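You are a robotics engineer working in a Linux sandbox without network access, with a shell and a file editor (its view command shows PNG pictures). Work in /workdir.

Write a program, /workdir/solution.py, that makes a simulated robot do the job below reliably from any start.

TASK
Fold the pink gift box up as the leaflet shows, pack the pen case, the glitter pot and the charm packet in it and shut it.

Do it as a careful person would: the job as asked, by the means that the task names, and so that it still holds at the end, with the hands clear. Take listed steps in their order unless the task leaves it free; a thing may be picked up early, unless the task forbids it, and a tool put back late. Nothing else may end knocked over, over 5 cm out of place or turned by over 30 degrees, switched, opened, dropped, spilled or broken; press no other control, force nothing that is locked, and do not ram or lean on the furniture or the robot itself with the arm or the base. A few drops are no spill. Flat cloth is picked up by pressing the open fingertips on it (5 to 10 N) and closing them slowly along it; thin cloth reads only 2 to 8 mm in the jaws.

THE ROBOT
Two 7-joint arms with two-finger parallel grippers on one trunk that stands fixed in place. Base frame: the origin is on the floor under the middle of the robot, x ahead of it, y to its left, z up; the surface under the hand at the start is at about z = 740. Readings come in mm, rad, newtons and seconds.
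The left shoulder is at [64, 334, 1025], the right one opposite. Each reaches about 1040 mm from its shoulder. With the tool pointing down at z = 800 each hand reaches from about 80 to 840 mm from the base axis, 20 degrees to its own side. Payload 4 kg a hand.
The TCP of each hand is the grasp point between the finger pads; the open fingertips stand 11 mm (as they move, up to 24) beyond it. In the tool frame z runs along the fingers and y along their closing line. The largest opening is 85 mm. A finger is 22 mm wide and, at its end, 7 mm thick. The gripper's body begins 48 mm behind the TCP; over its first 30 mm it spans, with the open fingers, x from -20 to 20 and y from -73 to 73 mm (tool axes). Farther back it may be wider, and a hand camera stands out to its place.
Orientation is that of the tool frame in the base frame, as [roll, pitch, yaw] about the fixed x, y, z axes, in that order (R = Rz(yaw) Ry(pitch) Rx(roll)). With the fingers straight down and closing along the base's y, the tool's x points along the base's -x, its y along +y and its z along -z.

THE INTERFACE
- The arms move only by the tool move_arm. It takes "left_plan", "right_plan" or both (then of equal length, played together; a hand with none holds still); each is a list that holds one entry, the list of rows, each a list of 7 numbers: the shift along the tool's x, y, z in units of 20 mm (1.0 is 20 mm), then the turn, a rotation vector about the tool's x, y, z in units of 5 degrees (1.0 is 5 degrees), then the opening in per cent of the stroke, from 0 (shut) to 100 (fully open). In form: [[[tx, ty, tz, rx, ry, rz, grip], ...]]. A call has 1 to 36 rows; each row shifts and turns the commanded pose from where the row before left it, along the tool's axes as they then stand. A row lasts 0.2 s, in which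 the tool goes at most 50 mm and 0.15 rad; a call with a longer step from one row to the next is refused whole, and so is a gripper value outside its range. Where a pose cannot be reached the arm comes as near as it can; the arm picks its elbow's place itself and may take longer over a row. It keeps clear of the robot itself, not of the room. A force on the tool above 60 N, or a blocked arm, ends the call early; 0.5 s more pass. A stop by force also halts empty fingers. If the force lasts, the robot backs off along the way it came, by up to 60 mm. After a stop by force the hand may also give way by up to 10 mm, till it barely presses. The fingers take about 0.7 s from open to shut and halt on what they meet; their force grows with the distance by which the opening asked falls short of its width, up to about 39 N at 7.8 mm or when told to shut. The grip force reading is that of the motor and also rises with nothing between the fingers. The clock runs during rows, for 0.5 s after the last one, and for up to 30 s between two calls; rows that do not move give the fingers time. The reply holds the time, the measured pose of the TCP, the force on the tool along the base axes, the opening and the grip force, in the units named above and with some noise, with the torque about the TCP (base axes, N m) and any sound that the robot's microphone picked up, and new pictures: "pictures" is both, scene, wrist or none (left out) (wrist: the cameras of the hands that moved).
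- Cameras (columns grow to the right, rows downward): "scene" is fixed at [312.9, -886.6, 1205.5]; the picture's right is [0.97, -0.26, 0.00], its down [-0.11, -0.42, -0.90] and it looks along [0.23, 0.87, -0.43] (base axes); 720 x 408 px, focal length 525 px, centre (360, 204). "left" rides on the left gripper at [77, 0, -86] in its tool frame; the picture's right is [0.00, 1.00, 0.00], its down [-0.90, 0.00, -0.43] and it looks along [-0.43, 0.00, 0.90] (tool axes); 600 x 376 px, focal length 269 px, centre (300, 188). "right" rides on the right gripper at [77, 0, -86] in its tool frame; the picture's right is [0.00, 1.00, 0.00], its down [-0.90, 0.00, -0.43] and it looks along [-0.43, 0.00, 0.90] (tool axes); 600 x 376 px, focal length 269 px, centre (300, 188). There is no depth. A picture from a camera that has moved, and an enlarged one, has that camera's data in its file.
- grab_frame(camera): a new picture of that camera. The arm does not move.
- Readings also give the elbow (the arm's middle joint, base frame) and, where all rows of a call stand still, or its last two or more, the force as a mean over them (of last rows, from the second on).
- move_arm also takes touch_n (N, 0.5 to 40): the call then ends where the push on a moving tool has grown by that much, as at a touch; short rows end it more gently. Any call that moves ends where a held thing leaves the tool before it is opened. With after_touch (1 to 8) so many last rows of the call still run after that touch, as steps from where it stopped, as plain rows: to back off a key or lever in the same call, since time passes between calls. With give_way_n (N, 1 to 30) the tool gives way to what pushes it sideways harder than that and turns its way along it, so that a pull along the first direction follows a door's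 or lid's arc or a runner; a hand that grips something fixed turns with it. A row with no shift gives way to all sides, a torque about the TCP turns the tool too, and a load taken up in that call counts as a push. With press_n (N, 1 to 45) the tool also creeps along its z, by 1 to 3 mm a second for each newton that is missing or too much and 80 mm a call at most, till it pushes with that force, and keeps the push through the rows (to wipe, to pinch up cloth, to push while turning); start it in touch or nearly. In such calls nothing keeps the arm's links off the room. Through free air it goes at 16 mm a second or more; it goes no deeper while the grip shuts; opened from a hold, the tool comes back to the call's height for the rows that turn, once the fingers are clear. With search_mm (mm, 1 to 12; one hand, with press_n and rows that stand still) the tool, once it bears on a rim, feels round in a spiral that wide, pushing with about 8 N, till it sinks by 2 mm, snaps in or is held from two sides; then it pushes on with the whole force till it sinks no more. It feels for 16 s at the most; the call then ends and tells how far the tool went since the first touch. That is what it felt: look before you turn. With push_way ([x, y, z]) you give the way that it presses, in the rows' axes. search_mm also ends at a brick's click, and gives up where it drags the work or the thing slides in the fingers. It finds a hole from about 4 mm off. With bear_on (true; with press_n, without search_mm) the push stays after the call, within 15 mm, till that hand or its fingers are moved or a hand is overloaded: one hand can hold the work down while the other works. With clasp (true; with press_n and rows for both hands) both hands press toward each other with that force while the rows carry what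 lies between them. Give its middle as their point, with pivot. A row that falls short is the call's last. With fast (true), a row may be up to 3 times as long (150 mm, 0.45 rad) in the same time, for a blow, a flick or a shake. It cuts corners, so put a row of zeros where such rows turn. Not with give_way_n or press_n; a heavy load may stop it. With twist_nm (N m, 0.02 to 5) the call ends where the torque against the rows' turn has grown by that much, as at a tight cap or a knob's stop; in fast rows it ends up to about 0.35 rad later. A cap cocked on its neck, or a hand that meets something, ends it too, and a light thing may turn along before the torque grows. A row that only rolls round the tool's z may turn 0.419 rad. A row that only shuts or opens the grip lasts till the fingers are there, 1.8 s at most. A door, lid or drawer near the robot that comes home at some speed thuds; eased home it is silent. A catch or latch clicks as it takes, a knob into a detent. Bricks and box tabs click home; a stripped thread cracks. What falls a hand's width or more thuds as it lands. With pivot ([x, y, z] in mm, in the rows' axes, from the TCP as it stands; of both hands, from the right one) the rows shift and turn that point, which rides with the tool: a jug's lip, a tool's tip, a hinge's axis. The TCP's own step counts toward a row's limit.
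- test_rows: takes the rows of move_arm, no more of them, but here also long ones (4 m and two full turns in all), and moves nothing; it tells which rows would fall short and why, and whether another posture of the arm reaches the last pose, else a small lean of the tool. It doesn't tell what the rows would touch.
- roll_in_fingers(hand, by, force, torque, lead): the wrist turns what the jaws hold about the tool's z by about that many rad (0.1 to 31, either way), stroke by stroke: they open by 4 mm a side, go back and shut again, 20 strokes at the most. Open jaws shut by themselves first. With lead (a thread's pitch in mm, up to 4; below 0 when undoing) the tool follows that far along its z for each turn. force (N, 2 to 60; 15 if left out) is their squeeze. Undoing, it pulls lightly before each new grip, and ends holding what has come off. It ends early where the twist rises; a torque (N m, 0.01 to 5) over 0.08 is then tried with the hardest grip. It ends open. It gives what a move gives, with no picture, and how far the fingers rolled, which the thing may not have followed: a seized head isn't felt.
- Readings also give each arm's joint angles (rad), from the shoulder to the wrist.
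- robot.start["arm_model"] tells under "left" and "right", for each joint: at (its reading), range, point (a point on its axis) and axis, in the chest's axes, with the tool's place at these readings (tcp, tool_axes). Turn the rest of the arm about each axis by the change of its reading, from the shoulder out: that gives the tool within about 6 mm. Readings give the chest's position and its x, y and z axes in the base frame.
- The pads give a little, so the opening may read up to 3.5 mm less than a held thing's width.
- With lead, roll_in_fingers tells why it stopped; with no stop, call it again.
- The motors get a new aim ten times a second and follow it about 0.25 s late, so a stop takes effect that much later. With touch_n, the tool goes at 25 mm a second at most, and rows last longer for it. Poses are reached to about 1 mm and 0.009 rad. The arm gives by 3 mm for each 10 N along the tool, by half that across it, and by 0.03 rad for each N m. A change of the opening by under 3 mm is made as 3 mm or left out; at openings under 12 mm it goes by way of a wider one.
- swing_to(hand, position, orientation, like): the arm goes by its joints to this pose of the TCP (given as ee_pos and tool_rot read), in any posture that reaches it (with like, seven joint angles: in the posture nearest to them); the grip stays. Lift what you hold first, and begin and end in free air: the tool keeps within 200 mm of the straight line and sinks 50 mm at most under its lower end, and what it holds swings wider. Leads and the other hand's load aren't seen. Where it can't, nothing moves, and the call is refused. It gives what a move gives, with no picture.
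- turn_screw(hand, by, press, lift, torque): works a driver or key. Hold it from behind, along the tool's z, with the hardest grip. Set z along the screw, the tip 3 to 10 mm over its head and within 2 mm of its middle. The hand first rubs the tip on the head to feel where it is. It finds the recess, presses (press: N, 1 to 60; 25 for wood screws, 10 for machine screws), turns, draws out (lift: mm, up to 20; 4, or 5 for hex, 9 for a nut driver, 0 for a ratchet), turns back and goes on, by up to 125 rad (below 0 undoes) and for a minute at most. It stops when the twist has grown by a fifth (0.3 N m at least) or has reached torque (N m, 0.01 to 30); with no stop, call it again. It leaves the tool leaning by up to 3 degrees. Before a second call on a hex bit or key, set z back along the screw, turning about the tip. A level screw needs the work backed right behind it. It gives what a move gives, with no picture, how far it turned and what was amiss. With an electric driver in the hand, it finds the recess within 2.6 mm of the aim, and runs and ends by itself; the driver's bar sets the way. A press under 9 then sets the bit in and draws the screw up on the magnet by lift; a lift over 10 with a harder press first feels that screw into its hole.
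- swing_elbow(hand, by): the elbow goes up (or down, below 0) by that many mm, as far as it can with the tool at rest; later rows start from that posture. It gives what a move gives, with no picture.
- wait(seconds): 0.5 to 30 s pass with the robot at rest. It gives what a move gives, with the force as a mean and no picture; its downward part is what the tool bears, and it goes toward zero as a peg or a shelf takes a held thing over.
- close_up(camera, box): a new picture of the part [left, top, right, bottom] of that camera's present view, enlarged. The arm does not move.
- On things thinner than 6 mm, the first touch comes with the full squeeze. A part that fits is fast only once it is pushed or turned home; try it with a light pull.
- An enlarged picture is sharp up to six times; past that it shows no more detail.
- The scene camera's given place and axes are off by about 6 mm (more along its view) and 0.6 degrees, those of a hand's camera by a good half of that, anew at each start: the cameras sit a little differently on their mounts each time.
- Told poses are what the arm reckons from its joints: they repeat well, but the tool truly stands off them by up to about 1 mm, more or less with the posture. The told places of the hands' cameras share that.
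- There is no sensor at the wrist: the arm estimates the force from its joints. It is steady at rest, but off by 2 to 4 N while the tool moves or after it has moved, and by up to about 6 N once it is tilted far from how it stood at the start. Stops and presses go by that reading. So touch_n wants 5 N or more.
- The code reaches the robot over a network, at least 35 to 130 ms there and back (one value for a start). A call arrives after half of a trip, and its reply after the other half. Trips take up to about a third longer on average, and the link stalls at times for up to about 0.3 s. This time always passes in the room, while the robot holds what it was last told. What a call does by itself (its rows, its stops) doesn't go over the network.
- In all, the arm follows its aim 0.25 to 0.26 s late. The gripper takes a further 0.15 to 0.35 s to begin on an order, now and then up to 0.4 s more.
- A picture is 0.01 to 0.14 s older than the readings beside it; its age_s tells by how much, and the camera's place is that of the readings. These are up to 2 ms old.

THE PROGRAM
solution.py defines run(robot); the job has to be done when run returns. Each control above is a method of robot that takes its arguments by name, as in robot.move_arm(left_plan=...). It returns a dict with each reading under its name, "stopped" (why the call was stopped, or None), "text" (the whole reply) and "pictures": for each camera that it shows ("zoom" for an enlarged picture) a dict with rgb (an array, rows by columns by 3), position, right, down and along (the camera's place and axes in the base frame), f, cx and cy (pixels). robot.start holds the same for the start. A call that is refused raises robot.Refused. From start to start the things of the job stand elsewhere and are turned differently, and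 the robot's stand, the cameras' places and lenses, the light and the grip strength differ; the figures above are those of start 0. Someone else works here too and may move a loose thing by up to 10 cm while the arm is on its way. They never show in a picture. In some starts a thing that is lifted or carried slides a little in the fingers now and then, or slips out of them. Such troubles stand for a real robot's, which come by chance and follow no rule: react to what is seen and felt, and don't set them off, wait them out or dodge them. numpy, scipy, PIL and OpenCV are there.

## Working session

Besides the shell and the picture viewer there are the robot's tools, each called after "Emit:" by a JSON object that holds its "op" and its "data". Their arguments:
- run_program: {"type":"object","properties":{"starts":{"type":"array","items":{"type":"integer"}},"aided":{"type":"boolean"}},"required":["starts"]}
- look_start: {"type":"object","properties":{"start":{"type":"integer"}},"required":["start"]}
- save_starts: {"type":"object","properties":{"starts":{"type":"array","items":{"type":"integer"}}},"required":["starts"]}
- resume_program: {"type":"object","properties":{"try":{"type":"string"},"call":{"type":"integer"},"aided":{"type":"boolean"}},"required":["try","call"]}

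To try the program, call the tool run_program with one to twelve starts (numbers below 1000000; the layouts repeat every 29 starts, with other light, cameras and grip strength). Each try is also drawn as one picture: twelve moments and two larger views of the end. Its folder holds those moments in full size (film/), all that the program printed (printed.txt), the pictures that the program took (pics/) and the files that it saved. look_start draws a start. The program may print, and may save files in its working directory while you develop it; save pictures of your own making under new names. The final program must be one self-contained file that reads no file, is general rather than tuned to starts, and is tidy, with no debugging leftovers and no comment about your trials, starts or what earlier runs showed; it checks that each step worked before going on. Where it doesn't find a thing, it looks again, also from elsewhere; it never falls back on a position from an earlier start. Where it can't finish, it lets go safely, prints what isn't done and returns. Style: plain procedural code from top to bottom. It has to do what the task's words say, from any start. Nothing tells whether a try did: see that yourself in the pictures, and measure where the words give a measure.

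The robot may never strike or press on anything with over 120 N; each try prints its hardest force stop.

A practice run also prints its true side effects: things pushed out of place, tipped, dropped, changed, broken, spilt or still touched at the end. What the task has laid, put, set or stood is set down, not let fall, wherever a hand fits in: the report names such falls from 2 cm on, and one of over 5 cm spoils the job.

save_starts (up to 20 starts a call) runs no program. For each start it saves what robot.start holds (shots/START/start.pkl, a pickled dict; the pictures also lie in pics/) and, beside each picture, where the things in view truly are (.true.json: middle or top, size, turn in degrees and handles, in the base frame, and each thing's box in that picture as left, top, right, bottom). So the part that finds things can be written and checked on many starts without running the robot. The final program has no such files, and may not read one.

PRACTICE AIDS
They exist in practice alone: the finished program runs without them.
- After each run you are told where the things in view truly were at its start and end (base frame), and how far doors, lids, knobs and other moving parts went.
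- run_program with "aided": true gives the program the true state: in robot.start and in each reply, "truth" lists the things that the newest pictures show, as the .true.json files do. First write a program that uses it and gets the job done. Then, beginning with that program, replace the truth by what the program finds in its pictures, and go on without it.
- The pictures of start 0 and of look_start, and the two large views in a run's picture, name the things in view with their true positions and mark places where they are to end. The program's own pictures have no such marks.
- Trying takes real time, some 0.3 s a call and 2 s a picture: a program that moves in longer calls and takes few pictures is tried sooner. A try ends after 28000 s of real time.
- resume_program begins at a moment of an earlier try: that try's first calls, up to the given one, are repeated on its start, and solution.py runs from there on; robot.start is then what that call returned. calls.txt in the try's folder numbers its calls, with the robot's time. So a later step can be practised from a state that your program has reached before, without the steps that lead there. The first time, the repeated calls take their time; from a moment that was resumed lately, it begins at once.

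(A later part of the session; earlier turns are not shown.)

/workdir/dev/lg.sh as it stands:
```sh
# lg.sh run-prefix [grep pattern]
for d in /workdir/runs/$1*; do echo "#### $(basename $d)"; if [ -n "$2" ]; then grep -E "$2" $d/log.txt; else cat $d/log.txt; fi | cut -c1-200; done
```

Emit:
{"op": "run_program", "data": {"starts": [0,9,6,2,3,5,7], "aided": true}}

```text
start 0: the program ran to its end; ended at 466 s after 209 calls; force stops 0; side effects: none; picture: runs/043_start0/film.png
truly, at the start (base frame, mm): pink gift box middle [453.0, -145.0, 741.0], turned -104.0 degrees; pen case middle [521.0, 144.0, 749.0], turned -24.0 degrees; pink gift box inside top [455.0, -145.0, 743.0], turned -104.0 degrees; glitter pot middle [384.0, -390.0, 750.0], turned -68.0 degrees; charm packet middle [494.0, -411.0, 749.0], turned -113.0 degrees; pink gift box left front ear middle [382.0, -8.0, 741.0], turned to -0.0 degrees (shut 90.0, open 0.0); pink gift box front wall middle [355.0, -120.0, 741.0], turned to -0.0 degrees (shut 90.0, open 0.0); pink gift box wall top middle [329.0, -113.0, 741.0], turned to -0.0 degrees (shut 90.0, open 0.0); pink gift box left side middle [482.0, -33.0, 741.0], turned to 0.0 degrees (shut 90.0, open 0.0); pink gift box inner wall middle [303.0, -106.0, 741.0], turned to 0.0 degrees (shut 90.0, open 0.0); pink gift box left back ear middle [579.0, -58.0, 741.0], turned to 0.0 degrees (shut 90.0, open 0.0); pink gift box right front ear middle [325.0, -231.0, 741.0], turned to -0.0 degrees (shut 90.0, open 0.0); pink gift box back wall middle [551.0, -170.0, 741.0], turned to -0.0 degrees (shut 90.0, open 0.0); pink gift box right side middle [424.0, -257.0, 741.0], turned to 0.0 degrees (shut 90.0, open 0.0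); pink gift box right back ear middle [522.0, -282.0, 741.0], turned to 0.0 degrees (shut 90.0, open 0.0); pink gift box right lid wing middle [620.0, -296.0, 741.0], turned to 0.0 degrees (shut 90.0, open 0.0)
truly, at the end (base frame, mm): pink gift box middle [449.0, -149.0, 741.0], turned -91.0 degrees; pen case middle [521.0, 144.0, 749.0], turned -24.0 degrees; pink gift box inside top [451.0, -149.0, 743.0], turned -91.0 degrees; glitter pot middle [384.0, -390.0, 750.0], turned -68.0 degrees; charm packet middle [494.0, -411.0, 749.0], turned -113.0 degrees; pink gift box left back ear middle [519.0, -83.0, 768.0], turned to 98.4 degrees (shut 90.0, open 0.0); pink gift box right back ear middle [520.0, -217.0, 768.0], turned to 91.7 degrees (shut 90.0, open 0.0); pink gift box left side middle [450.0, -56.0, 766.0], turned to 85.4 degrees (shut 90.0, open 0.0); pink gift box right side middle [448.0, -243.0, 766.0], turned to 84.8 degrees (shut 90.0, open 0.0); pink gift box left front ear middle [382.0, -83.0, 768.0], turned to 101.5 degrees (shut 90.0, open 0.0); pink gift box right front ear middle [379.0, -213.0, 768.0], turned to 97.7 degrees (shut 90.0, open 0.0); pink gift box back wall middle [550.0, -151.0, 742.0], turned to 0.0 degrees (shut 90.0, open 0.0); pink gift box inner wall middle [342.0, -148.0, 784.0], turned to 6.7 degrees (shut 90.0, open 0.0); pink gift box right lid wing middle [647.0, -257.0, 742.0], turned to 0.0 degrees (shut 90.0, open 0.0); pink gift box left lid wing middle [650.0, -47.0, 742.0], turned to 0.0 degrees (shut 90.0, open 0.0); pink gift box lid middle [645.0, -152.0, 742.0], turned to -0.0 degrees (shut 90.0, open 0.0)
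truly, parts that move: pink gift box left front ear turns from 90 (shut) to 0 (open) degrees: -0 at the start, -77.5 to 172 on the way, 101.5 at the end; pink gift box front wall turns from 90 (shut) to 0 (open) degrees: -0 at the start, -0.1 to 74 on the way, 19.4 at the end; pink gift box wall top turns from 90 (shut) to 0 (open) degrees: -0 at the start, -0 to 157.2 on the way, 94.2 at the end; pink gift box left side turns from 90 (shut) to 0 (open) degrees: 0 at the start, -0.1 to 160.5 on the way, 85.4 at the end; pink gift box inner wall turns from 90 (shut) to 0 (open) degrees: 0 at the start, 0 to 18.3 on the way, 6.7 at the end; pink gift box left back ear turns from 90 (shut) to 0 (open) degrees: 0 at the start, -77.5 to 166.9 on the way, 98.4 at the end; pink gift box right front ear turns from 90 (shut) to 0 (open) degrees: -0 at the start, -78.9 to 165 on the way, 97.7 at the end; pink gift box back wall turns from 90 (shut) to 0 (open) degrees: -0 at the start, -0.1 to 0.2 on the way, 0 at the end

start 9: the program ran to its end; ended at 948 s after 380 calls; force stops 2, the hardest at 60 N; side effects: none; picture: runs/043_start9/film.png
truly, at the start (base frame, mm): pink gift box middle [450.0, 100.0, 741.0], turned -54.0 degrees; pen case middle [421.0, 348.0, 749.0], turned -72.0 degrees; pink gift box inside top [452.0, 101.0, 743.0], turned -54.0 degrees; glitter pot middle [417.0, -193.0, 750.0], turned -94.0 degrees; charm packet middle [542.0, -189.0, 749.0], turned -79.0 degrees; pink gift box right front ear middle [434.0, -54.0, 741.0], turned to -0.0 degrees (shut 90.0, open 0.0); pink gift box left back ear middle [465.0, 252.0, 741.0], turned to 0.0 degrees (shut 90.0, open 0.0); pink gift box right side middle [518.0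, 6.0, 741.0], turned to 0.0 degrees (shut 90.0, open 0.0); pink gift box left lid wing middle [551.0, 301.0, 741.0], turned to 0.0 degrees (shut 90.0, open 0.0); pink gift box back wall middle [532.0, 158.0, 741.0], turned to -0.0 degrees (shut 90.0, open 0.0); pink gift box left side middle [383.0, 194.0, 741.0], turned to 0.0 degrees (shut 90.0, open 0.0); pink gift box lid middle [610.0, 214.0, 741.0], turned to 0.0 degrees (shut 90.0, open 0.0); pink gift box wall top middle [346.0, 25.0, 741.0], turned to -0.0 degrees (shut 90.0, open 0.0); pink gift box inner wall middle [324.0, 10.0, 741.0], turned to -0.0 degrees (shut 90.0, open 0.0); pink gift box front wall middle [368.0, 41.0, 741.0], turned to -0.0 degrees (shut 90.0, open 0.0); pink gift box right back ear middle [599.0, 64.0, 741.0], turned to 0.0 degrees (shut 90.0, open 0.0)
truly, at the end (base frame, mm): pink gift box middle [391.0, 99.0, 742.0], turned -96.0 degrees; pen case middle [421.0, 348.0, 749.0], turned -72.0 degrees; pink gift box inside top [392.0, 99.0, 743.0], turned -96.0 degrees; glitter pot middle [417.0, -193.0, 750.0], turned -94.0 degrees; charm packet middle [542.0, -189.0, 749.0], turned -79.0 degrees; pink gift box right lid wing middle [555.0, -7.0, 800.0], turned to 86.8 degrees (shut 90.0, open 0.0); pink gift box left lid wing middle [573.0, 166.0, 800.0], turned to 92.1 degrees (shut 90.0, open 0.0); pink gift box lid flap middle [633.0, 73.0, 845.0], turned to 43.2 degrees (shut 90.0, open 0.0); pink gift box right back ear middle [468.0, 22.0, 767.0], turned to 63.1 degrees (shut 90.0, open 0.0); pink gift box left back ear middle [469.0, 155.0, 766.0], turned to 92.2 degrees (shut 90.0, open 0.0); pink gift box left side middle [400.0, 190.0, 766.0], turned to 90.4 degrees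 (shut 90.0, open 0.0); pink gift box right side middle [381.0, 8.0, 766.0], turned to 88.8 degrees (shut 90.0, open 0.0); pink gift box lid middle [572.0, 80.0, 784.0], turned to 37.1 degrees (shut 90.0, open 0.0); pink gift box wall top middle [317.0, 107.0, 790.0], turned to 81.5 degrees (shut 90.0, open 0.0); pink gift box back wall middle [491.0, 88.0, 742.0], turned to -1.5 degrees (shut 90.0, open 0.0); pink gift box inner wall middle [321.0, 107.0, 767.0], turned to 97.5 degrees (shut 90.0, open 0.0)
truly, parts that move: pink gift box right front ear turns from 90 (shut) to 0 (open) degrees: -0 at the start, -77.5 to 168.2 on the way, 89.8 at the end; pink gift box left back ear turns from 90 (shut) to 0 (open) degrees: 0 at the start, -78.1 to 157.5 on the way, 92.2 at the end; pink gift box right side turns from 90 (shut) to 0 (open) degrees: 0 at the start, -0.2 to 160.5 on the way, 88.8 at the end; pink gift box left lid wing turns from 90 (shut) to 0 (open) degrees: 0 at the start, 0 to 155 on the way, 92.1 at the end; pink gift box back wall turns from 90 (shut) to 0 (open) degrees: -0 at the start, -2.2 to 11.3 on the way, -1.5 at the end; pink gift box left side turns from 90 (shut) to 0 (open) degrees: 0 at the start, -0.2 to 160.7 on the way, 90.4 at the end; pink gift box lid turns from 90 (shut) to 0 (open) degrees: 0 at the start, -0.2 to 94 on the way, 37.1 at the end; pink gift box wall top turns from 90 (shut) to 0 (open) degrees: -0 at the start, -0 to 98.2 on the way, 81.5 at the end

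start 6: the program ran to its end; ended at 619 s after 288 calls; force stops 0; side effects: none; picture: runs/043_start6/film.png
truly, at the start (base frame, mm): pink gift box middle [594.0, 44.0, 741.0], turned -114.0 degrees; pen case middle [573.0, 338.0, 749.0], turned -44.0 degrees; pink gift box inside top [595.0, 43.0, 743.0], turned -114.0 degrees; glitter pot middle [467.0, -228.0, 750.0], turned -118.0 degrees; charm packet middle [594.0, -262.0, 749.0], turned -88.0 degrees; pink gift box left front ear middle [546.0, 191.0, 741.0], turned to -0.0 degrees (shut 90.0, open 0.0); pink gift box inner wall middle [451.0, 106.0, 741.0], turned to 0.0 degrees (shut 90.0, open 0.0); pink gift box wall top middle [476.0, 95.0, 741.0], turned to -0.0 degrees (shut 90.0, open 0.0); pink gift box front wall middle [501.0, 84.0, 741.0], turned to -0.0 degrees (shut 90.0, open 0.0); pink gift box left side middle [640.0, 150.0, 741.0], turned to 0.0 degrees (shut 90.0, open 0.0); pink gift box right side middle [547.0, -62.0, 741.0], turned to 0.0 degrees (shut 90.0, open 0.0); pink gift box right back ear middle [639.0, -102.0, 741.0], turned to 0.0 degrees (shut 90.0, open 0.0); pink gift box right front ear middle [453.0, -21.0, 741.0], turned to -0.0 degrees (shut 90.0, open 0.0); pink gift box right lid wing middle [734.0, -132.0, 741.0], turned to 0.0 degrees (shut 90.0, open 0.0); pink gift box left back ear middle [732.0, 110.0, 741.0], turned to 0.0 degrees (shut 90.0, open 0.0); pink gift box back wall middle [686.0, 4.0, 741.0], turned to -0.0 degrees (shut 90.0, open 0.0)
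truly, at the end (base frame, mm): pink gift box middle [509.0, 54.0, 742.0], turned -71.0 degrees; pen case middle [573.0, 338.0, 749.0], turned -44.0 degrees; pink gift box inside top [510.0, 54.0, 743.0], turned -71.0 degrees; glitter pot middle [467.0, -228.0, 750.0], turned -118.0 degrees; charm packet middle [594.0, -262.0, 749.0], turned -88.0 degrees; pink gift box right side middle [540.0, -36.0, 766.0], turned to 82.7 degrees (shut 90.0, open 0.0); pink gift box left back ear middle [556.0, 137.0, 765.0], turned to 92.8 degrees (shut 90.0, open 0.0); pink gift box left side middle [479.0, 139.0, 766.0], turned to 91.8 degrees (shut 90.0, open 0.0); pink gift box right front ear middle [464.0, -31.0, 769.0], turned to 95.9 degrees (shut 90.0, open 0.0); pink gift box right back ear middle [599.0, 13.0, 769.0], turned to 92.8 degrees (shut 90.0, open 0.0); pink gift box inner wall middle [404.0, 18.0, 778.0], turned to 27.2 degrees (shut 90.0, open 0.0); pink gift box left front ear middle [424.0, 90.0, 765.0], turned to 100.5 degrees (shut 90.0, open 0.0); pink gift box back wall middle [604.0, 86.0, 742.0], turned to -0.2 degrees (shut 90.0, open 0.0); pink gift box wall top middle [392.0, 14.0, 755.0], turned to 83.8 degrees (shut 90.0, open 0.0); pink gift box front wall middle [414.0, 21.0, 746.0], turned to 11.5 degrees (shut 90.0, open 0.0); pink gift box left lid wing middle [663.0, 218.0, 742.0], turned to 0.0 degrees (shut 90.0, open 0.0)
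truly, parts that move: pink gift box left front ear turns from 90 (shut) to 0 (open) degrees: -0 at the start, -78 to 171.6 on the way, 100.5 at the end; pink gift box inner wall turns from 90 (shut) to 0 (open) degrees: 0 at the start, 0 to 53.5 on the way, 27.2 at the end; pink gift box wall top turns from 90 (shut) to 0 (open) degrees: -0 at the start, -0 to 153.2 on the way, 83.8 at the end; pink gift box front wall turns from 90 (shut) to 0 (open) degrees: -0 at the start, -0.6 to 72 on the way, 11.5 at the end; pink gift box left side turns from 90 (shut) to 0 (open) degrees: 0 at the start, -0.2 to 160.6 on the way, 91.8 at the end; pink gift box right side turns from 90 (shut) to 0 (open) degrees: 0 at the start, -0.2 to 160.3 on the way, 82.7 at the end; pink gift box right back ear turns from 90 (shut) to 0 (open) degrees: 0 at the start, -76.8 to 158.9 on the way, 92.8 at the end; pink gift box right front ear turns from 90 (shut) to 0 (open) degrees: -0 at the start, -76.9 to 163.4 on the way, 95.9 at the end

start 2: the program ran to its end; ended at 1099 s after 474 calls; force stops 0; side effects: none; picture: runs/043_start2/film.png
truly, at the start (base frame, mm): pink gift box middle [547.0, -166.0, 741.0], turned -60.0 degrees; pen case middle [506.0, 144.0, 749.0], turned -78.0 degrees; pink gift box inside top [548.0, -165.0, 743.0], turned -60.0 degrees; glitter pot middle [423.0, -399.0, 750.0], turned -92.0 degrees; charm packet middle [538.0, -403.0, 749.0], turned -88.0 degrees; pink gift box right front ear middle [516.0, -318.0, 741.0], turned to -0.0 degrees (shut 90.0, open 0.0); pink gift box inner wall middle [412.0, -244.0, 741.0], turned to 0.0 degrees (shut 90.0, open 0.0); pink gift box wall top middle [436.0, -230.0, 741.0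], turned to -0.0 degrees (shut 90.0, open 0.0); pink gift box left back ear middle [576.0, -16.0, 741.0], turned to 0.0 degrees (shut 90.0, open 0.0); pink gift box right side middle [605.0, -266.0, 741.0], turned to 0.0 degrees (shut 90.0, open 0.0); pink gift box front wall middle [460.0, -217.0, 741.0], turned to -0.0 degrees (shut 90.0, open 0.0); pink gift box left side middle [489.0, -66.0, 741.0], turned to 0.0 degrees (shut 90.0, open 0.0); pink gift box left lid wing middle [667.0, 25.0, 741.0], turned to 0.0 degrees (shut 90.0, open 0.0); pink gift box back wall middle [634.0, -116.0, 741.0], turned to -0.0 degrees (shut 90.0, open 0.0); pink gift box lid middle [717.0, -68.0, 741.0], turned to 0.0 degrees (shut 90.0, open 0.0); pink gift box left front ear middle [400.0, -118.0, 741.0], turned to -0.0 degrees (shut 90.0, open 0.0)
truly, at the end (base frame, mm): pink gift box middle [361.0, -160.0, 741.0], turned -95.0 degrees; pen case middle [409.0, -165.0, 752.0], turned 175.0 degrees; pink gift box inside top [363.0, -160.0, 743.0], turned -95.0 degrees; glitter pot middle [343.0, -121.0, 753.0], turned -97.0 degrees; charm packet middle [338.0, -191.0, 752.0], turned -95.0 degrees; pink gift box lid flap middle [435.0, -167.0, 928.0], turned to 64.7 degrees (shut 90.0, open 0.0); pink gift box right lid wing middle [434.0, -254.0, 851.0], turned to 91.0 degrees (shut 90.0, open 0.0); pink gift box left lid wing middle [450.0, -80.0, 851.0], turned to 89.5 degrees (shut 90.0, open 0.0); pink gift box lid middle [461.0, -169.0, 850.0], turned to 44.7 degrees (shut 90.0, open 0.0); pink gift box left side middle [369.0, -69.0, 766.0], turned to 91.4 degrees (shut 90.0, open 0.0); pink gift box right side middle [353.0, -251.0, 766.0], turned to 91.0 degrees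 (shut 90.0, open 0.0); pink gift box right back ear middle [428.0, -230.0, 765.0], turned to 90.2 degrees (shut 90.0, open 0.0); pink gift box left back ear middle [440.0, -103.0, 765.0], turned to 90.6 degrees (shut 90.0, open 0.0); pink gift box wall top middle [288.0, -153.0, 790.0], turned to 80.3 degrees (shut 90.0, open 0.0); pink gift box inner wall middle [292.0, -154.0, 767.0], turned to 98.7 degrees (shut 90.0, open 0.0); pink gift box back wall middle [453.0, -168.0, 760.0], turned to 51.0 degrees (shut 90.0, open 0.0)
truly, parts that move: pink gift box right front ear turns from 90 (shut) to 0 (open) degrees: -0 at the start, -78.9 to 163.1 on the way, 89.6 at the end; pink gift box inner wall turns from 90 (shut) to 0 (open) degrees: 0 at the start, 0 to 110.4 on the way, 98.7 at the end; pink gift box wall top turns from 90 (shut) to 0 (open) degrees: -0 at the start, -0 to 83.5 on the way, 80.3 at the end; pink gift box left back ear turns from 90 (shut) to 0 (open) degrees: 0 at the start, -77.2 to 157.4 on the way, 90.6 at the end; pink gift box right side turns from 90 (shut) to 0 (open) degrees: 0 at the start, -0.2 to 161 on the way, 91 at the end; pink gift box front wall turns from 90 (shut) to 0 (open) degrees: -0 at the start, -0.1 to 90.5 on the way, 89.5 at the end; pink gift box left side turns from 90 (shut) to 0 (open) degrees: 0 at the start, -0.2 to 160.4 on the way, 91.4 at the end; pink gift box left lid wing turns from 90 (shut) to 0 (open) degrees: 0 at the start, 0 to 155.3 on the way, 89.5 at the end

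start 3: the program ran to its end; ended at 1007 s after 444 calls; force stops 0; side effects: order box is still touched; picture: runs/043_start3/film.png
truly, at the start (base frame, mm): pink gift box middle [399.0, -90.0, 741.0], turned -84.0 degrees; pen case middle [470.0, 241.0, 749.0], turned 104.0 degrees; pink gift box inside top [401.0, -90.0, 743.0], turned -84.0 degrees; glitter pot middle [359.0, -302.0, 750.0], turned -95.0 degrees; charm packet middle [428.0, -294.0, 749.0], turned -98.0 degrees; pink gift box left back ear middle [486.0, 36.0, 741.0], turned to 0.0 degrees (shut 90.0, open 0.0); pink gift box left side middle [387.0, 25.0, 741.0], turned to 0.0 degrees (shut 90.0, open 0.0); pink gift box left lid wing middle [586.0, 36.0, 741.0], turned to 0.0 degrees (shut 90.0, open 0.0); pink gift box left front ear middle [285.0, 14.0, 741.0], turned to -0.0 degrees (shut 90.0, open 0.0); pink gift box back wall middle [500.0, -79.0, 741.0], turned to -0.0 degrees (shut 90.0, open 0.0); folded purple t-shirt middle [730.0, -479.0, 771.0], turned -89.0 degrees; pink gift box lid middle [594.0, -69.0, 741.0], turned to 0.0 degrees (shut 90.0, open 0.0); folded purple t-shirt middle [740.0, -475.0, 750.0], turned -91.0 degrees; pink gift box right back ear middle [512.0, -194.0, 741.0], turned to 0.0 degrees (shut 90.0, open 0.0); pink gift box right side middle [412.0, -205.0, 741.0], turned to 0.0 degrees (shut 90.0, open 0.0); pink gift box front wall middle [299.0, -101.0, 741.0], turned to -0.0 degrees (shut 90.0, open 0.0)
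truly, at the end (base frame, mm): pink gift box middle [232.0, -58.0, 741.0], turned -98.0 degrees; pen case middle [280.0, -65.0, 752.0], turned -8.0 degrees; pink gift box inside top [234.0, -58.0, 743.0], turned -98.0 degrees; glitter pot middle [217.0, -17.0, 753.0], turned -103.0 degrees; charm packet middle [210.0, -88.0, 753.0], turned -97.0 degrees; pink gift box lid flap middle [402.0, -81.0, 918.0], turned to 54.0 degrees (shut 90.0, open 0.0); pink gift box right lid wing middle [350.0, -160.0, 850.0], turned to 94.0 degrees (shut 90.0, open 0.0); pink gift box left lid wing middle [373.0, 11.0, 850.0], turned to 89.8 degrees (shut 90.0, open 0.0); pink gift box lid middle [376.0, -77.0, 838.0], turned to 15.3 degrees (shut 90.0, open 0.0); pink gift box left side middle [244.0, 33.0, 766.0], turned to 89.2 degrees (shut 90.0, open 0.0); pink gift box left back ear middle [312.0, -3.0, 766.0], turned to 92.1 degrees (shut 90.0, open 0.0); pink gift box right back ear middle [293.0, -130.0, 765.0], turned to 97.0 degrees (shut 90.0, open 0.0); pink gift box right side middle [220.0, -148.0, 766.0], turned to 91.4 degrees (shut 90.0, open 0.0); pink gift box wall top middle [159.0, -48.0, 790.0], turned to 78.7 degrees (shut 90.0, open 0.0); pink gift box back wall middle [325.0, -70.0, 759.0], turned to 45.5 degrees (shut 90.0, open 0.0); pink gift box inner wall middle [163.0, -48.0, 767.0], turned to 100.3 degrees (shut 90.0, open 0.0)
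truly, parts that move: pink gift box left back ear turns from 90 (shut) to 0 (open) degrees: 0 at the start, -77.4 to 156.2 on the way, 92.1 at the end; pink gift box left side turns from 90 (shut) to 0 (open) degrees: 0 at the start, 0 to 160.5 on the way, 89.2 at the end; pink gift box left lid wing turns from 90 (shut) to 0 (open) degrees: 0 at the start, 0 to 156.1 on the way, 89.8 at the end; pink gift box left front ear turns from 90 (shut) to 0 (open) degrees: -0 at the start, -77.5 to 162.9 on the way, 89.6 at the end; pink gift box back wall turns from 90 (shut) to 0 (open) degrees: -0 at the start, -0.8 to 90.6 on the way, 45.5 at the end; pink gift box lid turns from 90 (shut) to 0 (open) degrees: 0 at the start, -6.2 to 34.4 on the way, 15.3 at the end; pink gift box right back ear turns from 90 (shut) to 0 (open) degrees: 0 at the start, -78.9 to 169.6 on the way, 97 at the end; pink gift box right side turns from 90 (shut) to 0 (open) degrees: 0 at the start, -0.1 to 161 on the way, 91.4 at the end

start 5: the program ran to its end; ended at 1112 s after 476 calls; force stops 0; side effects: order box is still touched; picture: runs/043_start5/film.png
truly, at the start (base frame, mm): pink gift box middle [438.0, 44.0, 741.0], turned -78.0 degrees; pen case middle [439.0, 346.0, 749.0], turned -63.0 degrees; pink gift box inside top [440.0, 45.0, 743.0], turned -78.0 degrees; glitter pot middle [320.0, -188.0, 750.0], turned -91.0 degrees; charm packet middle [454.0, -182.0, 749.0], turned -114.0 degrees; pink gift box left back ear middle [512.0, 178.0, 741.0], turned to 0.0 degrees (shut 90.0, open 0.0); pink gift box left side middle [414.0, 157.0, 741.0], turned to 0.0 degrees (shut 90.0, open 0.0); pink gift box left lid wing middle [611.0,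 189.0, 741.0], turned to 0.0 degrees (shut 90.0, open 0.0); pink gift box right side middle [463.0, -69.0, 741.0], turned to 0.0 degrees (shut 90.0, open 0.0); pink gift box left front ear middle [314.0, 136.0, 741.0], turned to -0.0 degrees (shut 90.0, open 0.0); pink gift box back wall middle [537.0, 65.0, 741.0], turned to -0.0 degrees (shut 90.0, open 0.0); pink gift box right back ear middle [561.0, -48.0, 741.0], turned to 0.0 degrees (shut 90.0, open 0.0); pink gift box right front ear middle [362.0, -90.0, 741.0], turned to -0.0 degrees (shut 90.0, open 0.0); pink gift box lid middle [630.0, 85.0, 741.0], turned to 0.0 degrees (shut 90.0, open 0.0); pink gift box right lid wing middle [655.0, -17.0, 741.0], turned to 0.0 degrees (shut 90.0, open 0.0); pink gift box front wall middle [340.0, 23.0, 741.0], turned to -0.0 degrees (shut 90.0, open 0.0)
truly, at the end (base frame, mm): pink gift box middle [275.0, -39.0, 741.0], turned -151.0 degrees; pen case middle [271.0, -40.0, 752.0], turned 118.0 degrees; pink gift box inside top [276.0, -41.0, 743.0], turned -151.0 degrees; glitter pot middle [295.0, 24.0, 753.0], turned -143.0 degrees; charm packet middle [222.0, -20.0, 752.0], turned -152.0 degrees; pink gift box lid flap middle [337.0, -151.0, 914.0], turned to 43.7 degrees (shut 90.0, open 0.0); pink gift box left lid wing middle [405.0, -97.0, 833.0], turned to 93.4 degrees (shut 90.0, open 0.0); pink gift box lid middle [338.0, -154.0, 827.0], turned to 65.2 degrees (shut 90.0, open 0.0); pink gift box right lid wing middle [254.0, -180.0, 833.0], turned to 92.6 degrees (shut 90.0, open 0.0); pink gift box left back ear middle [365.0, -67.0, 766.0], turned to 101.0 degrees (shut 90.0, open 0.0); pink gift box right back ear middle [251.0, -130.0, 766.0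], turned to 101.2 degrees (shut 90.0, open 0.0); pink gift box wall top middle [240.0, 25.0, 790.0], turned to 78.4 degrees (shut 90.0, open 0.0); pink gift box left side middle [356.0, 5.0, 766.0], turned to 89.4 degrees (shut 90.0, open 0.0); pink gift box back wall middle [323.0, -126.0, 749.0], turned to 17.9 degrees (shut 90.0, open 0.0); pink gift box right side middle [195.0, -84.0, 766.0], turned to 88.7 degrees (shut 90.0, open 0.0); pink gift box inner wall middle [242.0, 22.0, 767.0], turned to 100.6 degrees (shut 90.0, open 0.0)
truly, parts that move: pink gift box left back ear turns from 90 (shut) to 0 (open) degrees: 0 at the start, -78.6 to 171.3 on the way, 101 at the end; pink gift box left side turns from 90 (shut) to 0 (open) degrees: 0 at the start, -0.1 to 160.8 on the way, 89.4 at the end; pink gift box left lid wing turns from 90 (shut) to 0 (open) degrees: 0 at the start, 0 to 156.7 on the way, 93.4 at the end; pink gift box right side turns from 90 (shut) to 0 (open) degrees: 0 at the start, -0.1 to 160.5 on the way, 88.7 at the end; pink gift box left front ear turns from 90 (shut) to 0 (open) degrees: -0 at the start, -78.6 to 163 on the way, 89.6 at the end; pink gift box back wall turns from 90 (shut) to 0 (open) degrees: -0 at the start, -0.9 to 90.6 on the way, 17.9 at the end; pink gift box right back ear turns from 90 (shut) to 0 (open) degrees: 0 at the start, -77.6 to 171.3 on the way, 101.2 at the end; pink gift box right front ear turns from 90 (shut) to 0 (open) degrees: -0 at the start, -77.6 to 160.9 on the way, 89.6 at the end

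start 7: the program ran to its end; ended at 1110 s after 478 calls; force stops 0; side effects: none; picture: runs/043_start7/film.png
truly, at the start (base frame, mm): pink gift box middle [502.0, -21.0, 741.0], turned -121.0 degrees; pen case middle [375.0, 339.0, 749.0], turned 111.0 degrees; pink gift box inside top [503.0, -22.0, 743.0], turned -121.0 degrees; glitter pot middle [402.0, -236.0, 750.0], turned -114.0 degrees; charm packet middle [480.0, -255.0, 749.0], turned -58.0 degrees; pink gift box right lid wing middle [620.0, -213.0, 741.0], turned to 0.0 degrees (shut 90.0, open 0.0); pink gift box right back ear middle [529.0, -172.0, 741.0], turned to 0.0 degrees (shut 90.0, open 0.0); pink gift box right side middle [443.0, -121.0, 741.0], turned to 0.0 degrees (shut 90.0, open 0.0); pink gift box left front ear middle [473.0, 130.0, 741.0], turned to -0.0 degrees (shut 90.0, open 0.0); pink gift box lid middle [671.0, -121.0, 741.0], turned to 0.0 degrees (shut 90.0, open 0.0); pink gift box back wall middle [589.0, -73.0, 741.0], turned to -0.0 degrees (shut 90.0, open 0.0); pink gift box inner wall middle [369.0, 58.0, 741.0], turned to 0.0 degrees (shut 90.0, open 0.0); pink gift box wall top middle [392.0, 44.0, 741.0], turned to -0.0 degrees (shut 90.0, open 0.0); pink gift box front wall middle [415.0, 30.0, 741.0], turned to -0.0 degrees (shut 90.0, open 0.0); pink gift box left side middle [561.0, 78.0, 741.0], turned to 0.0 degrees (shut 90.0, open 0.0); pink gift box lid flap middle [749.0, -168.0, 741.0], turned to 0.0 degrees (shut 90.0, open 0.0)
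truly, at the end (base frame, mm): pink gift box middle [364.0, -12.0, 741.0], turned -94.0 degrees; pen case middle [411.0, -15.0, 752.0], turned -4.0 degrees; pink gift box inside top [365.0, -12.0, 743.0], turned -94.0 degrees; glitter pot middle [343.0, 27.0, 753.0], turned -118.0 degrees; charm packet middle [343.0, -44.0, 752.0], turned -93.0 degrees; pink gift box lid flap middle [438.0, -17.0, 928.0], turned to 64.0 degrees (shut 90.0, open 0.0); pink gift box right lid wing middle [440.0, -103.0, 851.0], turned to 93.0 degrees (shut 90.0, open 0.0); pink gift box left lid wing middle [450.0, 70.0, 851.0], turned to 89.7 degrees (shut 90.0, open 0.0); pink gift box lid middle [463.0, -19.0, 850.0], turned to 44.7 degrees (shut 90.0, open 0.0); pink gift box left side middle [369.0, 79.0, 766.0], turned to 90.5 degrees (shut 90.0, open 0.0); pink gift box right side middle [358.0, -103.0, 766.0], turned to 90.9 degrees (shut 90.0, open 0.0); pink gift box right back ear middle [433.0, -81.0, 765.0], turned to 90.3 degrees (shut 90.0, open 0.0); pink gift box left back ear middle [441.0, 47.0, 765.0], turned to 90.2 degrees (shut 90.0, open 0.0); pink gift box wall top middle [290.0, -8.0, 790.0], turned to 83.5 degrees (shut 90.0, open 0.0); pink gift box inner wall middle [294.0, -8.0, 767.0], turned to 95.6 degrees (shut 90.0, open 0.0); pink gift box back wall middle [455.0, -18.0, 760.0], turned to 50.9 degrees (shut 90.0, open 0.0)
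truly, parts that move: pink gift box right lid wing turns from 90 (shut) to 0 (open) degrees: 0 at the start, 0 to 157.3 on the way, 93 at the end; pink gift box right back ear turns from 90 (shut) to 0 (open) degrees: 0 at the start, -78.9 to 159.1 on the way, 90.3 at the end; pink gift box right side turns from 90 (shut) to 0 (open) degrees: 0 at the start, -0.2 to 161 on the way, 90.9 at the end; pink gift box left front ear turns from 90 (shut) to 0 (open) degrees: -0 at the start, -78.4 to 160.9 on the way, 89.6 at the end; pink gift box lid turns from 90 (shut) to 0 (open) degrees: 0 at the start, -6.5 to 79.3 on the way, 44.7 at the end; pink gift box back wall turns from 90 (shut) to 0 (open) degrees: -0 at the start, -0.4 to 90.6 on the way, 50.9 at the end; pink gift box inner wall turns from 90 (shut) to 0 (open) degrees: 0 at the start, 0 to 109.8 on the way, 95.6 at the end; pink gift box wall top turns from 90 (shut) to 0 (open) degrees: -0 at the start, -0 to 98.2 on the way, 83.5 at the end
```

```bash
cd /workdir; bash dev/lg.sh 043 "^[a-zA-Z]|BAD|NONE|TEXT|press_tabs|raise_front|roll_inner"
```

```text
#### 043_start0
   raise_front done t=303 {'LFE': 101.4, 'FW': 74.0, 'WT': 67.0, 'LS': 87.8, 'IW': 15.5, 'LBE': 98.5, 'RFE': 97.6, 'RS': 88.7, 'RBE': 92.3}
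fold the front wall: the front wall is not in the fingers
   raise_front done t=370 {'FW': 20.7, 'WT': 93.1, 'IW': 5.7}
fold the front wall: the front wall is not in the fingers
   raise_front done t=438 {'RS': 85.7}
fold the front wall: the front wall is not in the fingers
Not done: could not fold the front wall
#### 043_start2
   raise_front done t=318 {'RFE': 96.0, 'IW': 16.4, 'WT': 67.1, 'LBE': 93.1, 'RS': 88.6, 'FW': 72.4, 'LS': 88.5, 'LFE': 95.1, 'RBE': 93.1}
   roll_inner_wall done t=333 {'RFE': 89.6, 'IW': 110.4, 'WT': 69.7, 'RS': 91.7, 'FW': 90.0, 'LS': 91.6, 'LFE': 89.6}
   TEXT heard: click, click
   press_tabs done t=350 {'IW': 97.0, 'WT': 83.5}
shut the lid: not right yet
shut the lid: not right yet
shut the lid: not right yet
Not done: could not shut the lid
#### 043_start3
   raise_front done t=298 {'LBE': 92.3, 'LS': 88.0, 'LFE': 96.1, 'RBE': 97.5, 'RS': 92.0, 'FW': 85.4, 'WT': 23.0, 'RFE': 100.7, 'IW': 49.0}
   roll_inner_wall done t=314 {'LFE': 90.0, 'FW': 90.6, 'WT': 57.3, 'RFE': 89.9, 'IW': 122.0}
   press_tabs done t=329 {'WT': 70.3, 'IW': 109.8}
   TEXT heard: click, click
   press_tabs done t=349 {'WT': 83.1, 'IW': 97.4}
shut the lid: the left arm has no way there: it found no way there; nothing moved
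  v41 t=905 n=2 BAD (374,-69,-1.1) err [83.5 -5.4  3.3] BW=80/45 lid=6/12
shut the lid: not right yet
  v44 t=1002 n=2 BAD (293,-64,-4.6) err [61.3 -6.1  3. ] IW=90/100 BW=80/46 lid=0/15 LF=90/54
shut the lid: not right yet
Not done: could not shut the lid
#### 043_start5
   raise_front done t=310 {'LBE': 93.0, 'LS': 88.3, 'RS': 87.7, 'LFE': 96.2, 'RBE': 92.6, 'RFE': 94.8, 'FW': 82.9, 'WT': 24.2, 'IW': 52.1}
   roll_inner_wall done t=326 {'LFE': 90.0, 'RFE': 90.0, 'FW': 90.7, 'WT': 54.6, 'IW': 123.8}
   TEXT heard: click, click
   press_tabs done t=342 {'WT': 82.6, 'IW': 97.9}
  v34 glitter pot NONE
shut the lid: not right yet
  v43 t=1003 n=2 BAD (377,48,-0.8) err [48.3 21.6 15.5] BW=80/20 lid=18/67 LBE=98/101 RBE=99/101 RLW=98/93
shut the lid: not right yet
  v46 t=1107 n=2 BAD (327,26,-16.7) err [52.1 65.1 44.5] BW=90/18 LF=90/44
shut the lid: not right yet
Not done: could not shut the lid
#### 043_start6
   raise_front done t=316 {'LFE': 100.7, 'IW': 15.5, 'WT': 67.4, 'FW': 72.0, 'LS': 88.3, 'RS': 87.3, 'RBE': 93.1, 'RFE': 95.7, 'LBE': 94.6}
   roll_inner_wall done t=332 {'IW': 52.8, 'WT': 115.4, 'FW': -0.1, 'RS': 83.8, 'RFE': 92.4}
   press_tabs done t=352 {'LFE': 104.7, 'IW': 40.4, 'WT': 127.4, 'FW': 8.0, 'LS': 92.0, 'RFE': 100.9}
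   press_tabs done t=372 {'LFE': 94.4, 'IW': 26.7, 'WT': 87.9, 'FW': 11.9}
   press_tabs done t=392 {}
fold the front wall: not right yet
   raise_front done t=451 {'RFE': 95.9}
fold the front wall: a move ended early: stopped in row 3 (right hand): the held thing left the tool; the commanded pose is now the measured one
   raise_front done t=526 {'LFE': 100.6}
   roll_inner_wall done t=541 {'IW': 53.5, 'WT': 120.9, 'FW': -0.1, 'RS': 80.4}
   press_tabs done t=561 {'IW': 27.9, 'WT': 88.0, 'FW': 11.6, 'RFE': 99.7}
   press_tabs done t=581 {}
   press_tabs done t=600 {}
fold the front wall: not right yet
Not done: could not fold the front wall
#### 043_start7
   raise_front done t=313 {'RBE': 93.8, 'RS': 88.4, 'LFE': 94.8, 'IW': 22.0, 'WT': 44.4, 'FW': 85.7, 'LS': 88.4, 'LBE': 92.0, 'RFE': 96.6}
   roll_inner_wall done t=329 {'RS': 90.5, 'LFE': 89.6, 'IW': 109.8, 'WT': 70.3, 'FW': 90.0, 'LS': 90.5, 'RFE': 89.6}
   TEXT heard: click, click
   press_tabs done t=348 {'IW': 96.8, 'WT': 83.7}
  v34 glitter pot NONE
  v35 glitter pot NONE
shut the lid: not right yet
shut the lid: not right yet
shut the lid: not right yet
Not done: could not shut the lid
#### 043_start9
fold the right side and its ears: a move ended early: stopped in row 12 (left hand): the force on the tool passed its limit at 60 N (the readings are from after the stop); the commanded pose is now th
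   raise_front done t=339 {'RFE': 99.6, 'LBE': 92.7, 'RS': 91.8, 'LS': 87.8, 'WT': 58.5, 'IW': 17.3, 'FW': 79.3, 'RBE': 63.0, 'LFE': 96.2}
   roll_inner_wall done t=354 {'RFE': 89.6, 'LS': 90.5, 'WT': 70.6, 'IW': 109.6, 'FW': 90.0, 'LFE': 89.6}
   press_tabs done t=374 {'WT': 78.9, 'IW': 101.6}
   TEXT heard: click, click
   press_tabs done t=392 {'WT': 93.8, 'IW': 86.7}
lift the lid: a move ended early: stopped in row 1 (left hand): the force on the tool passed its limit at 60 N (the readings are from after the stop); the commanded pose is now the measured one
stand the back wall up: not right yet
stand the back wall up: not right yet
stand the back wall up: not right yet
Not done: could not stand the back wall up
```

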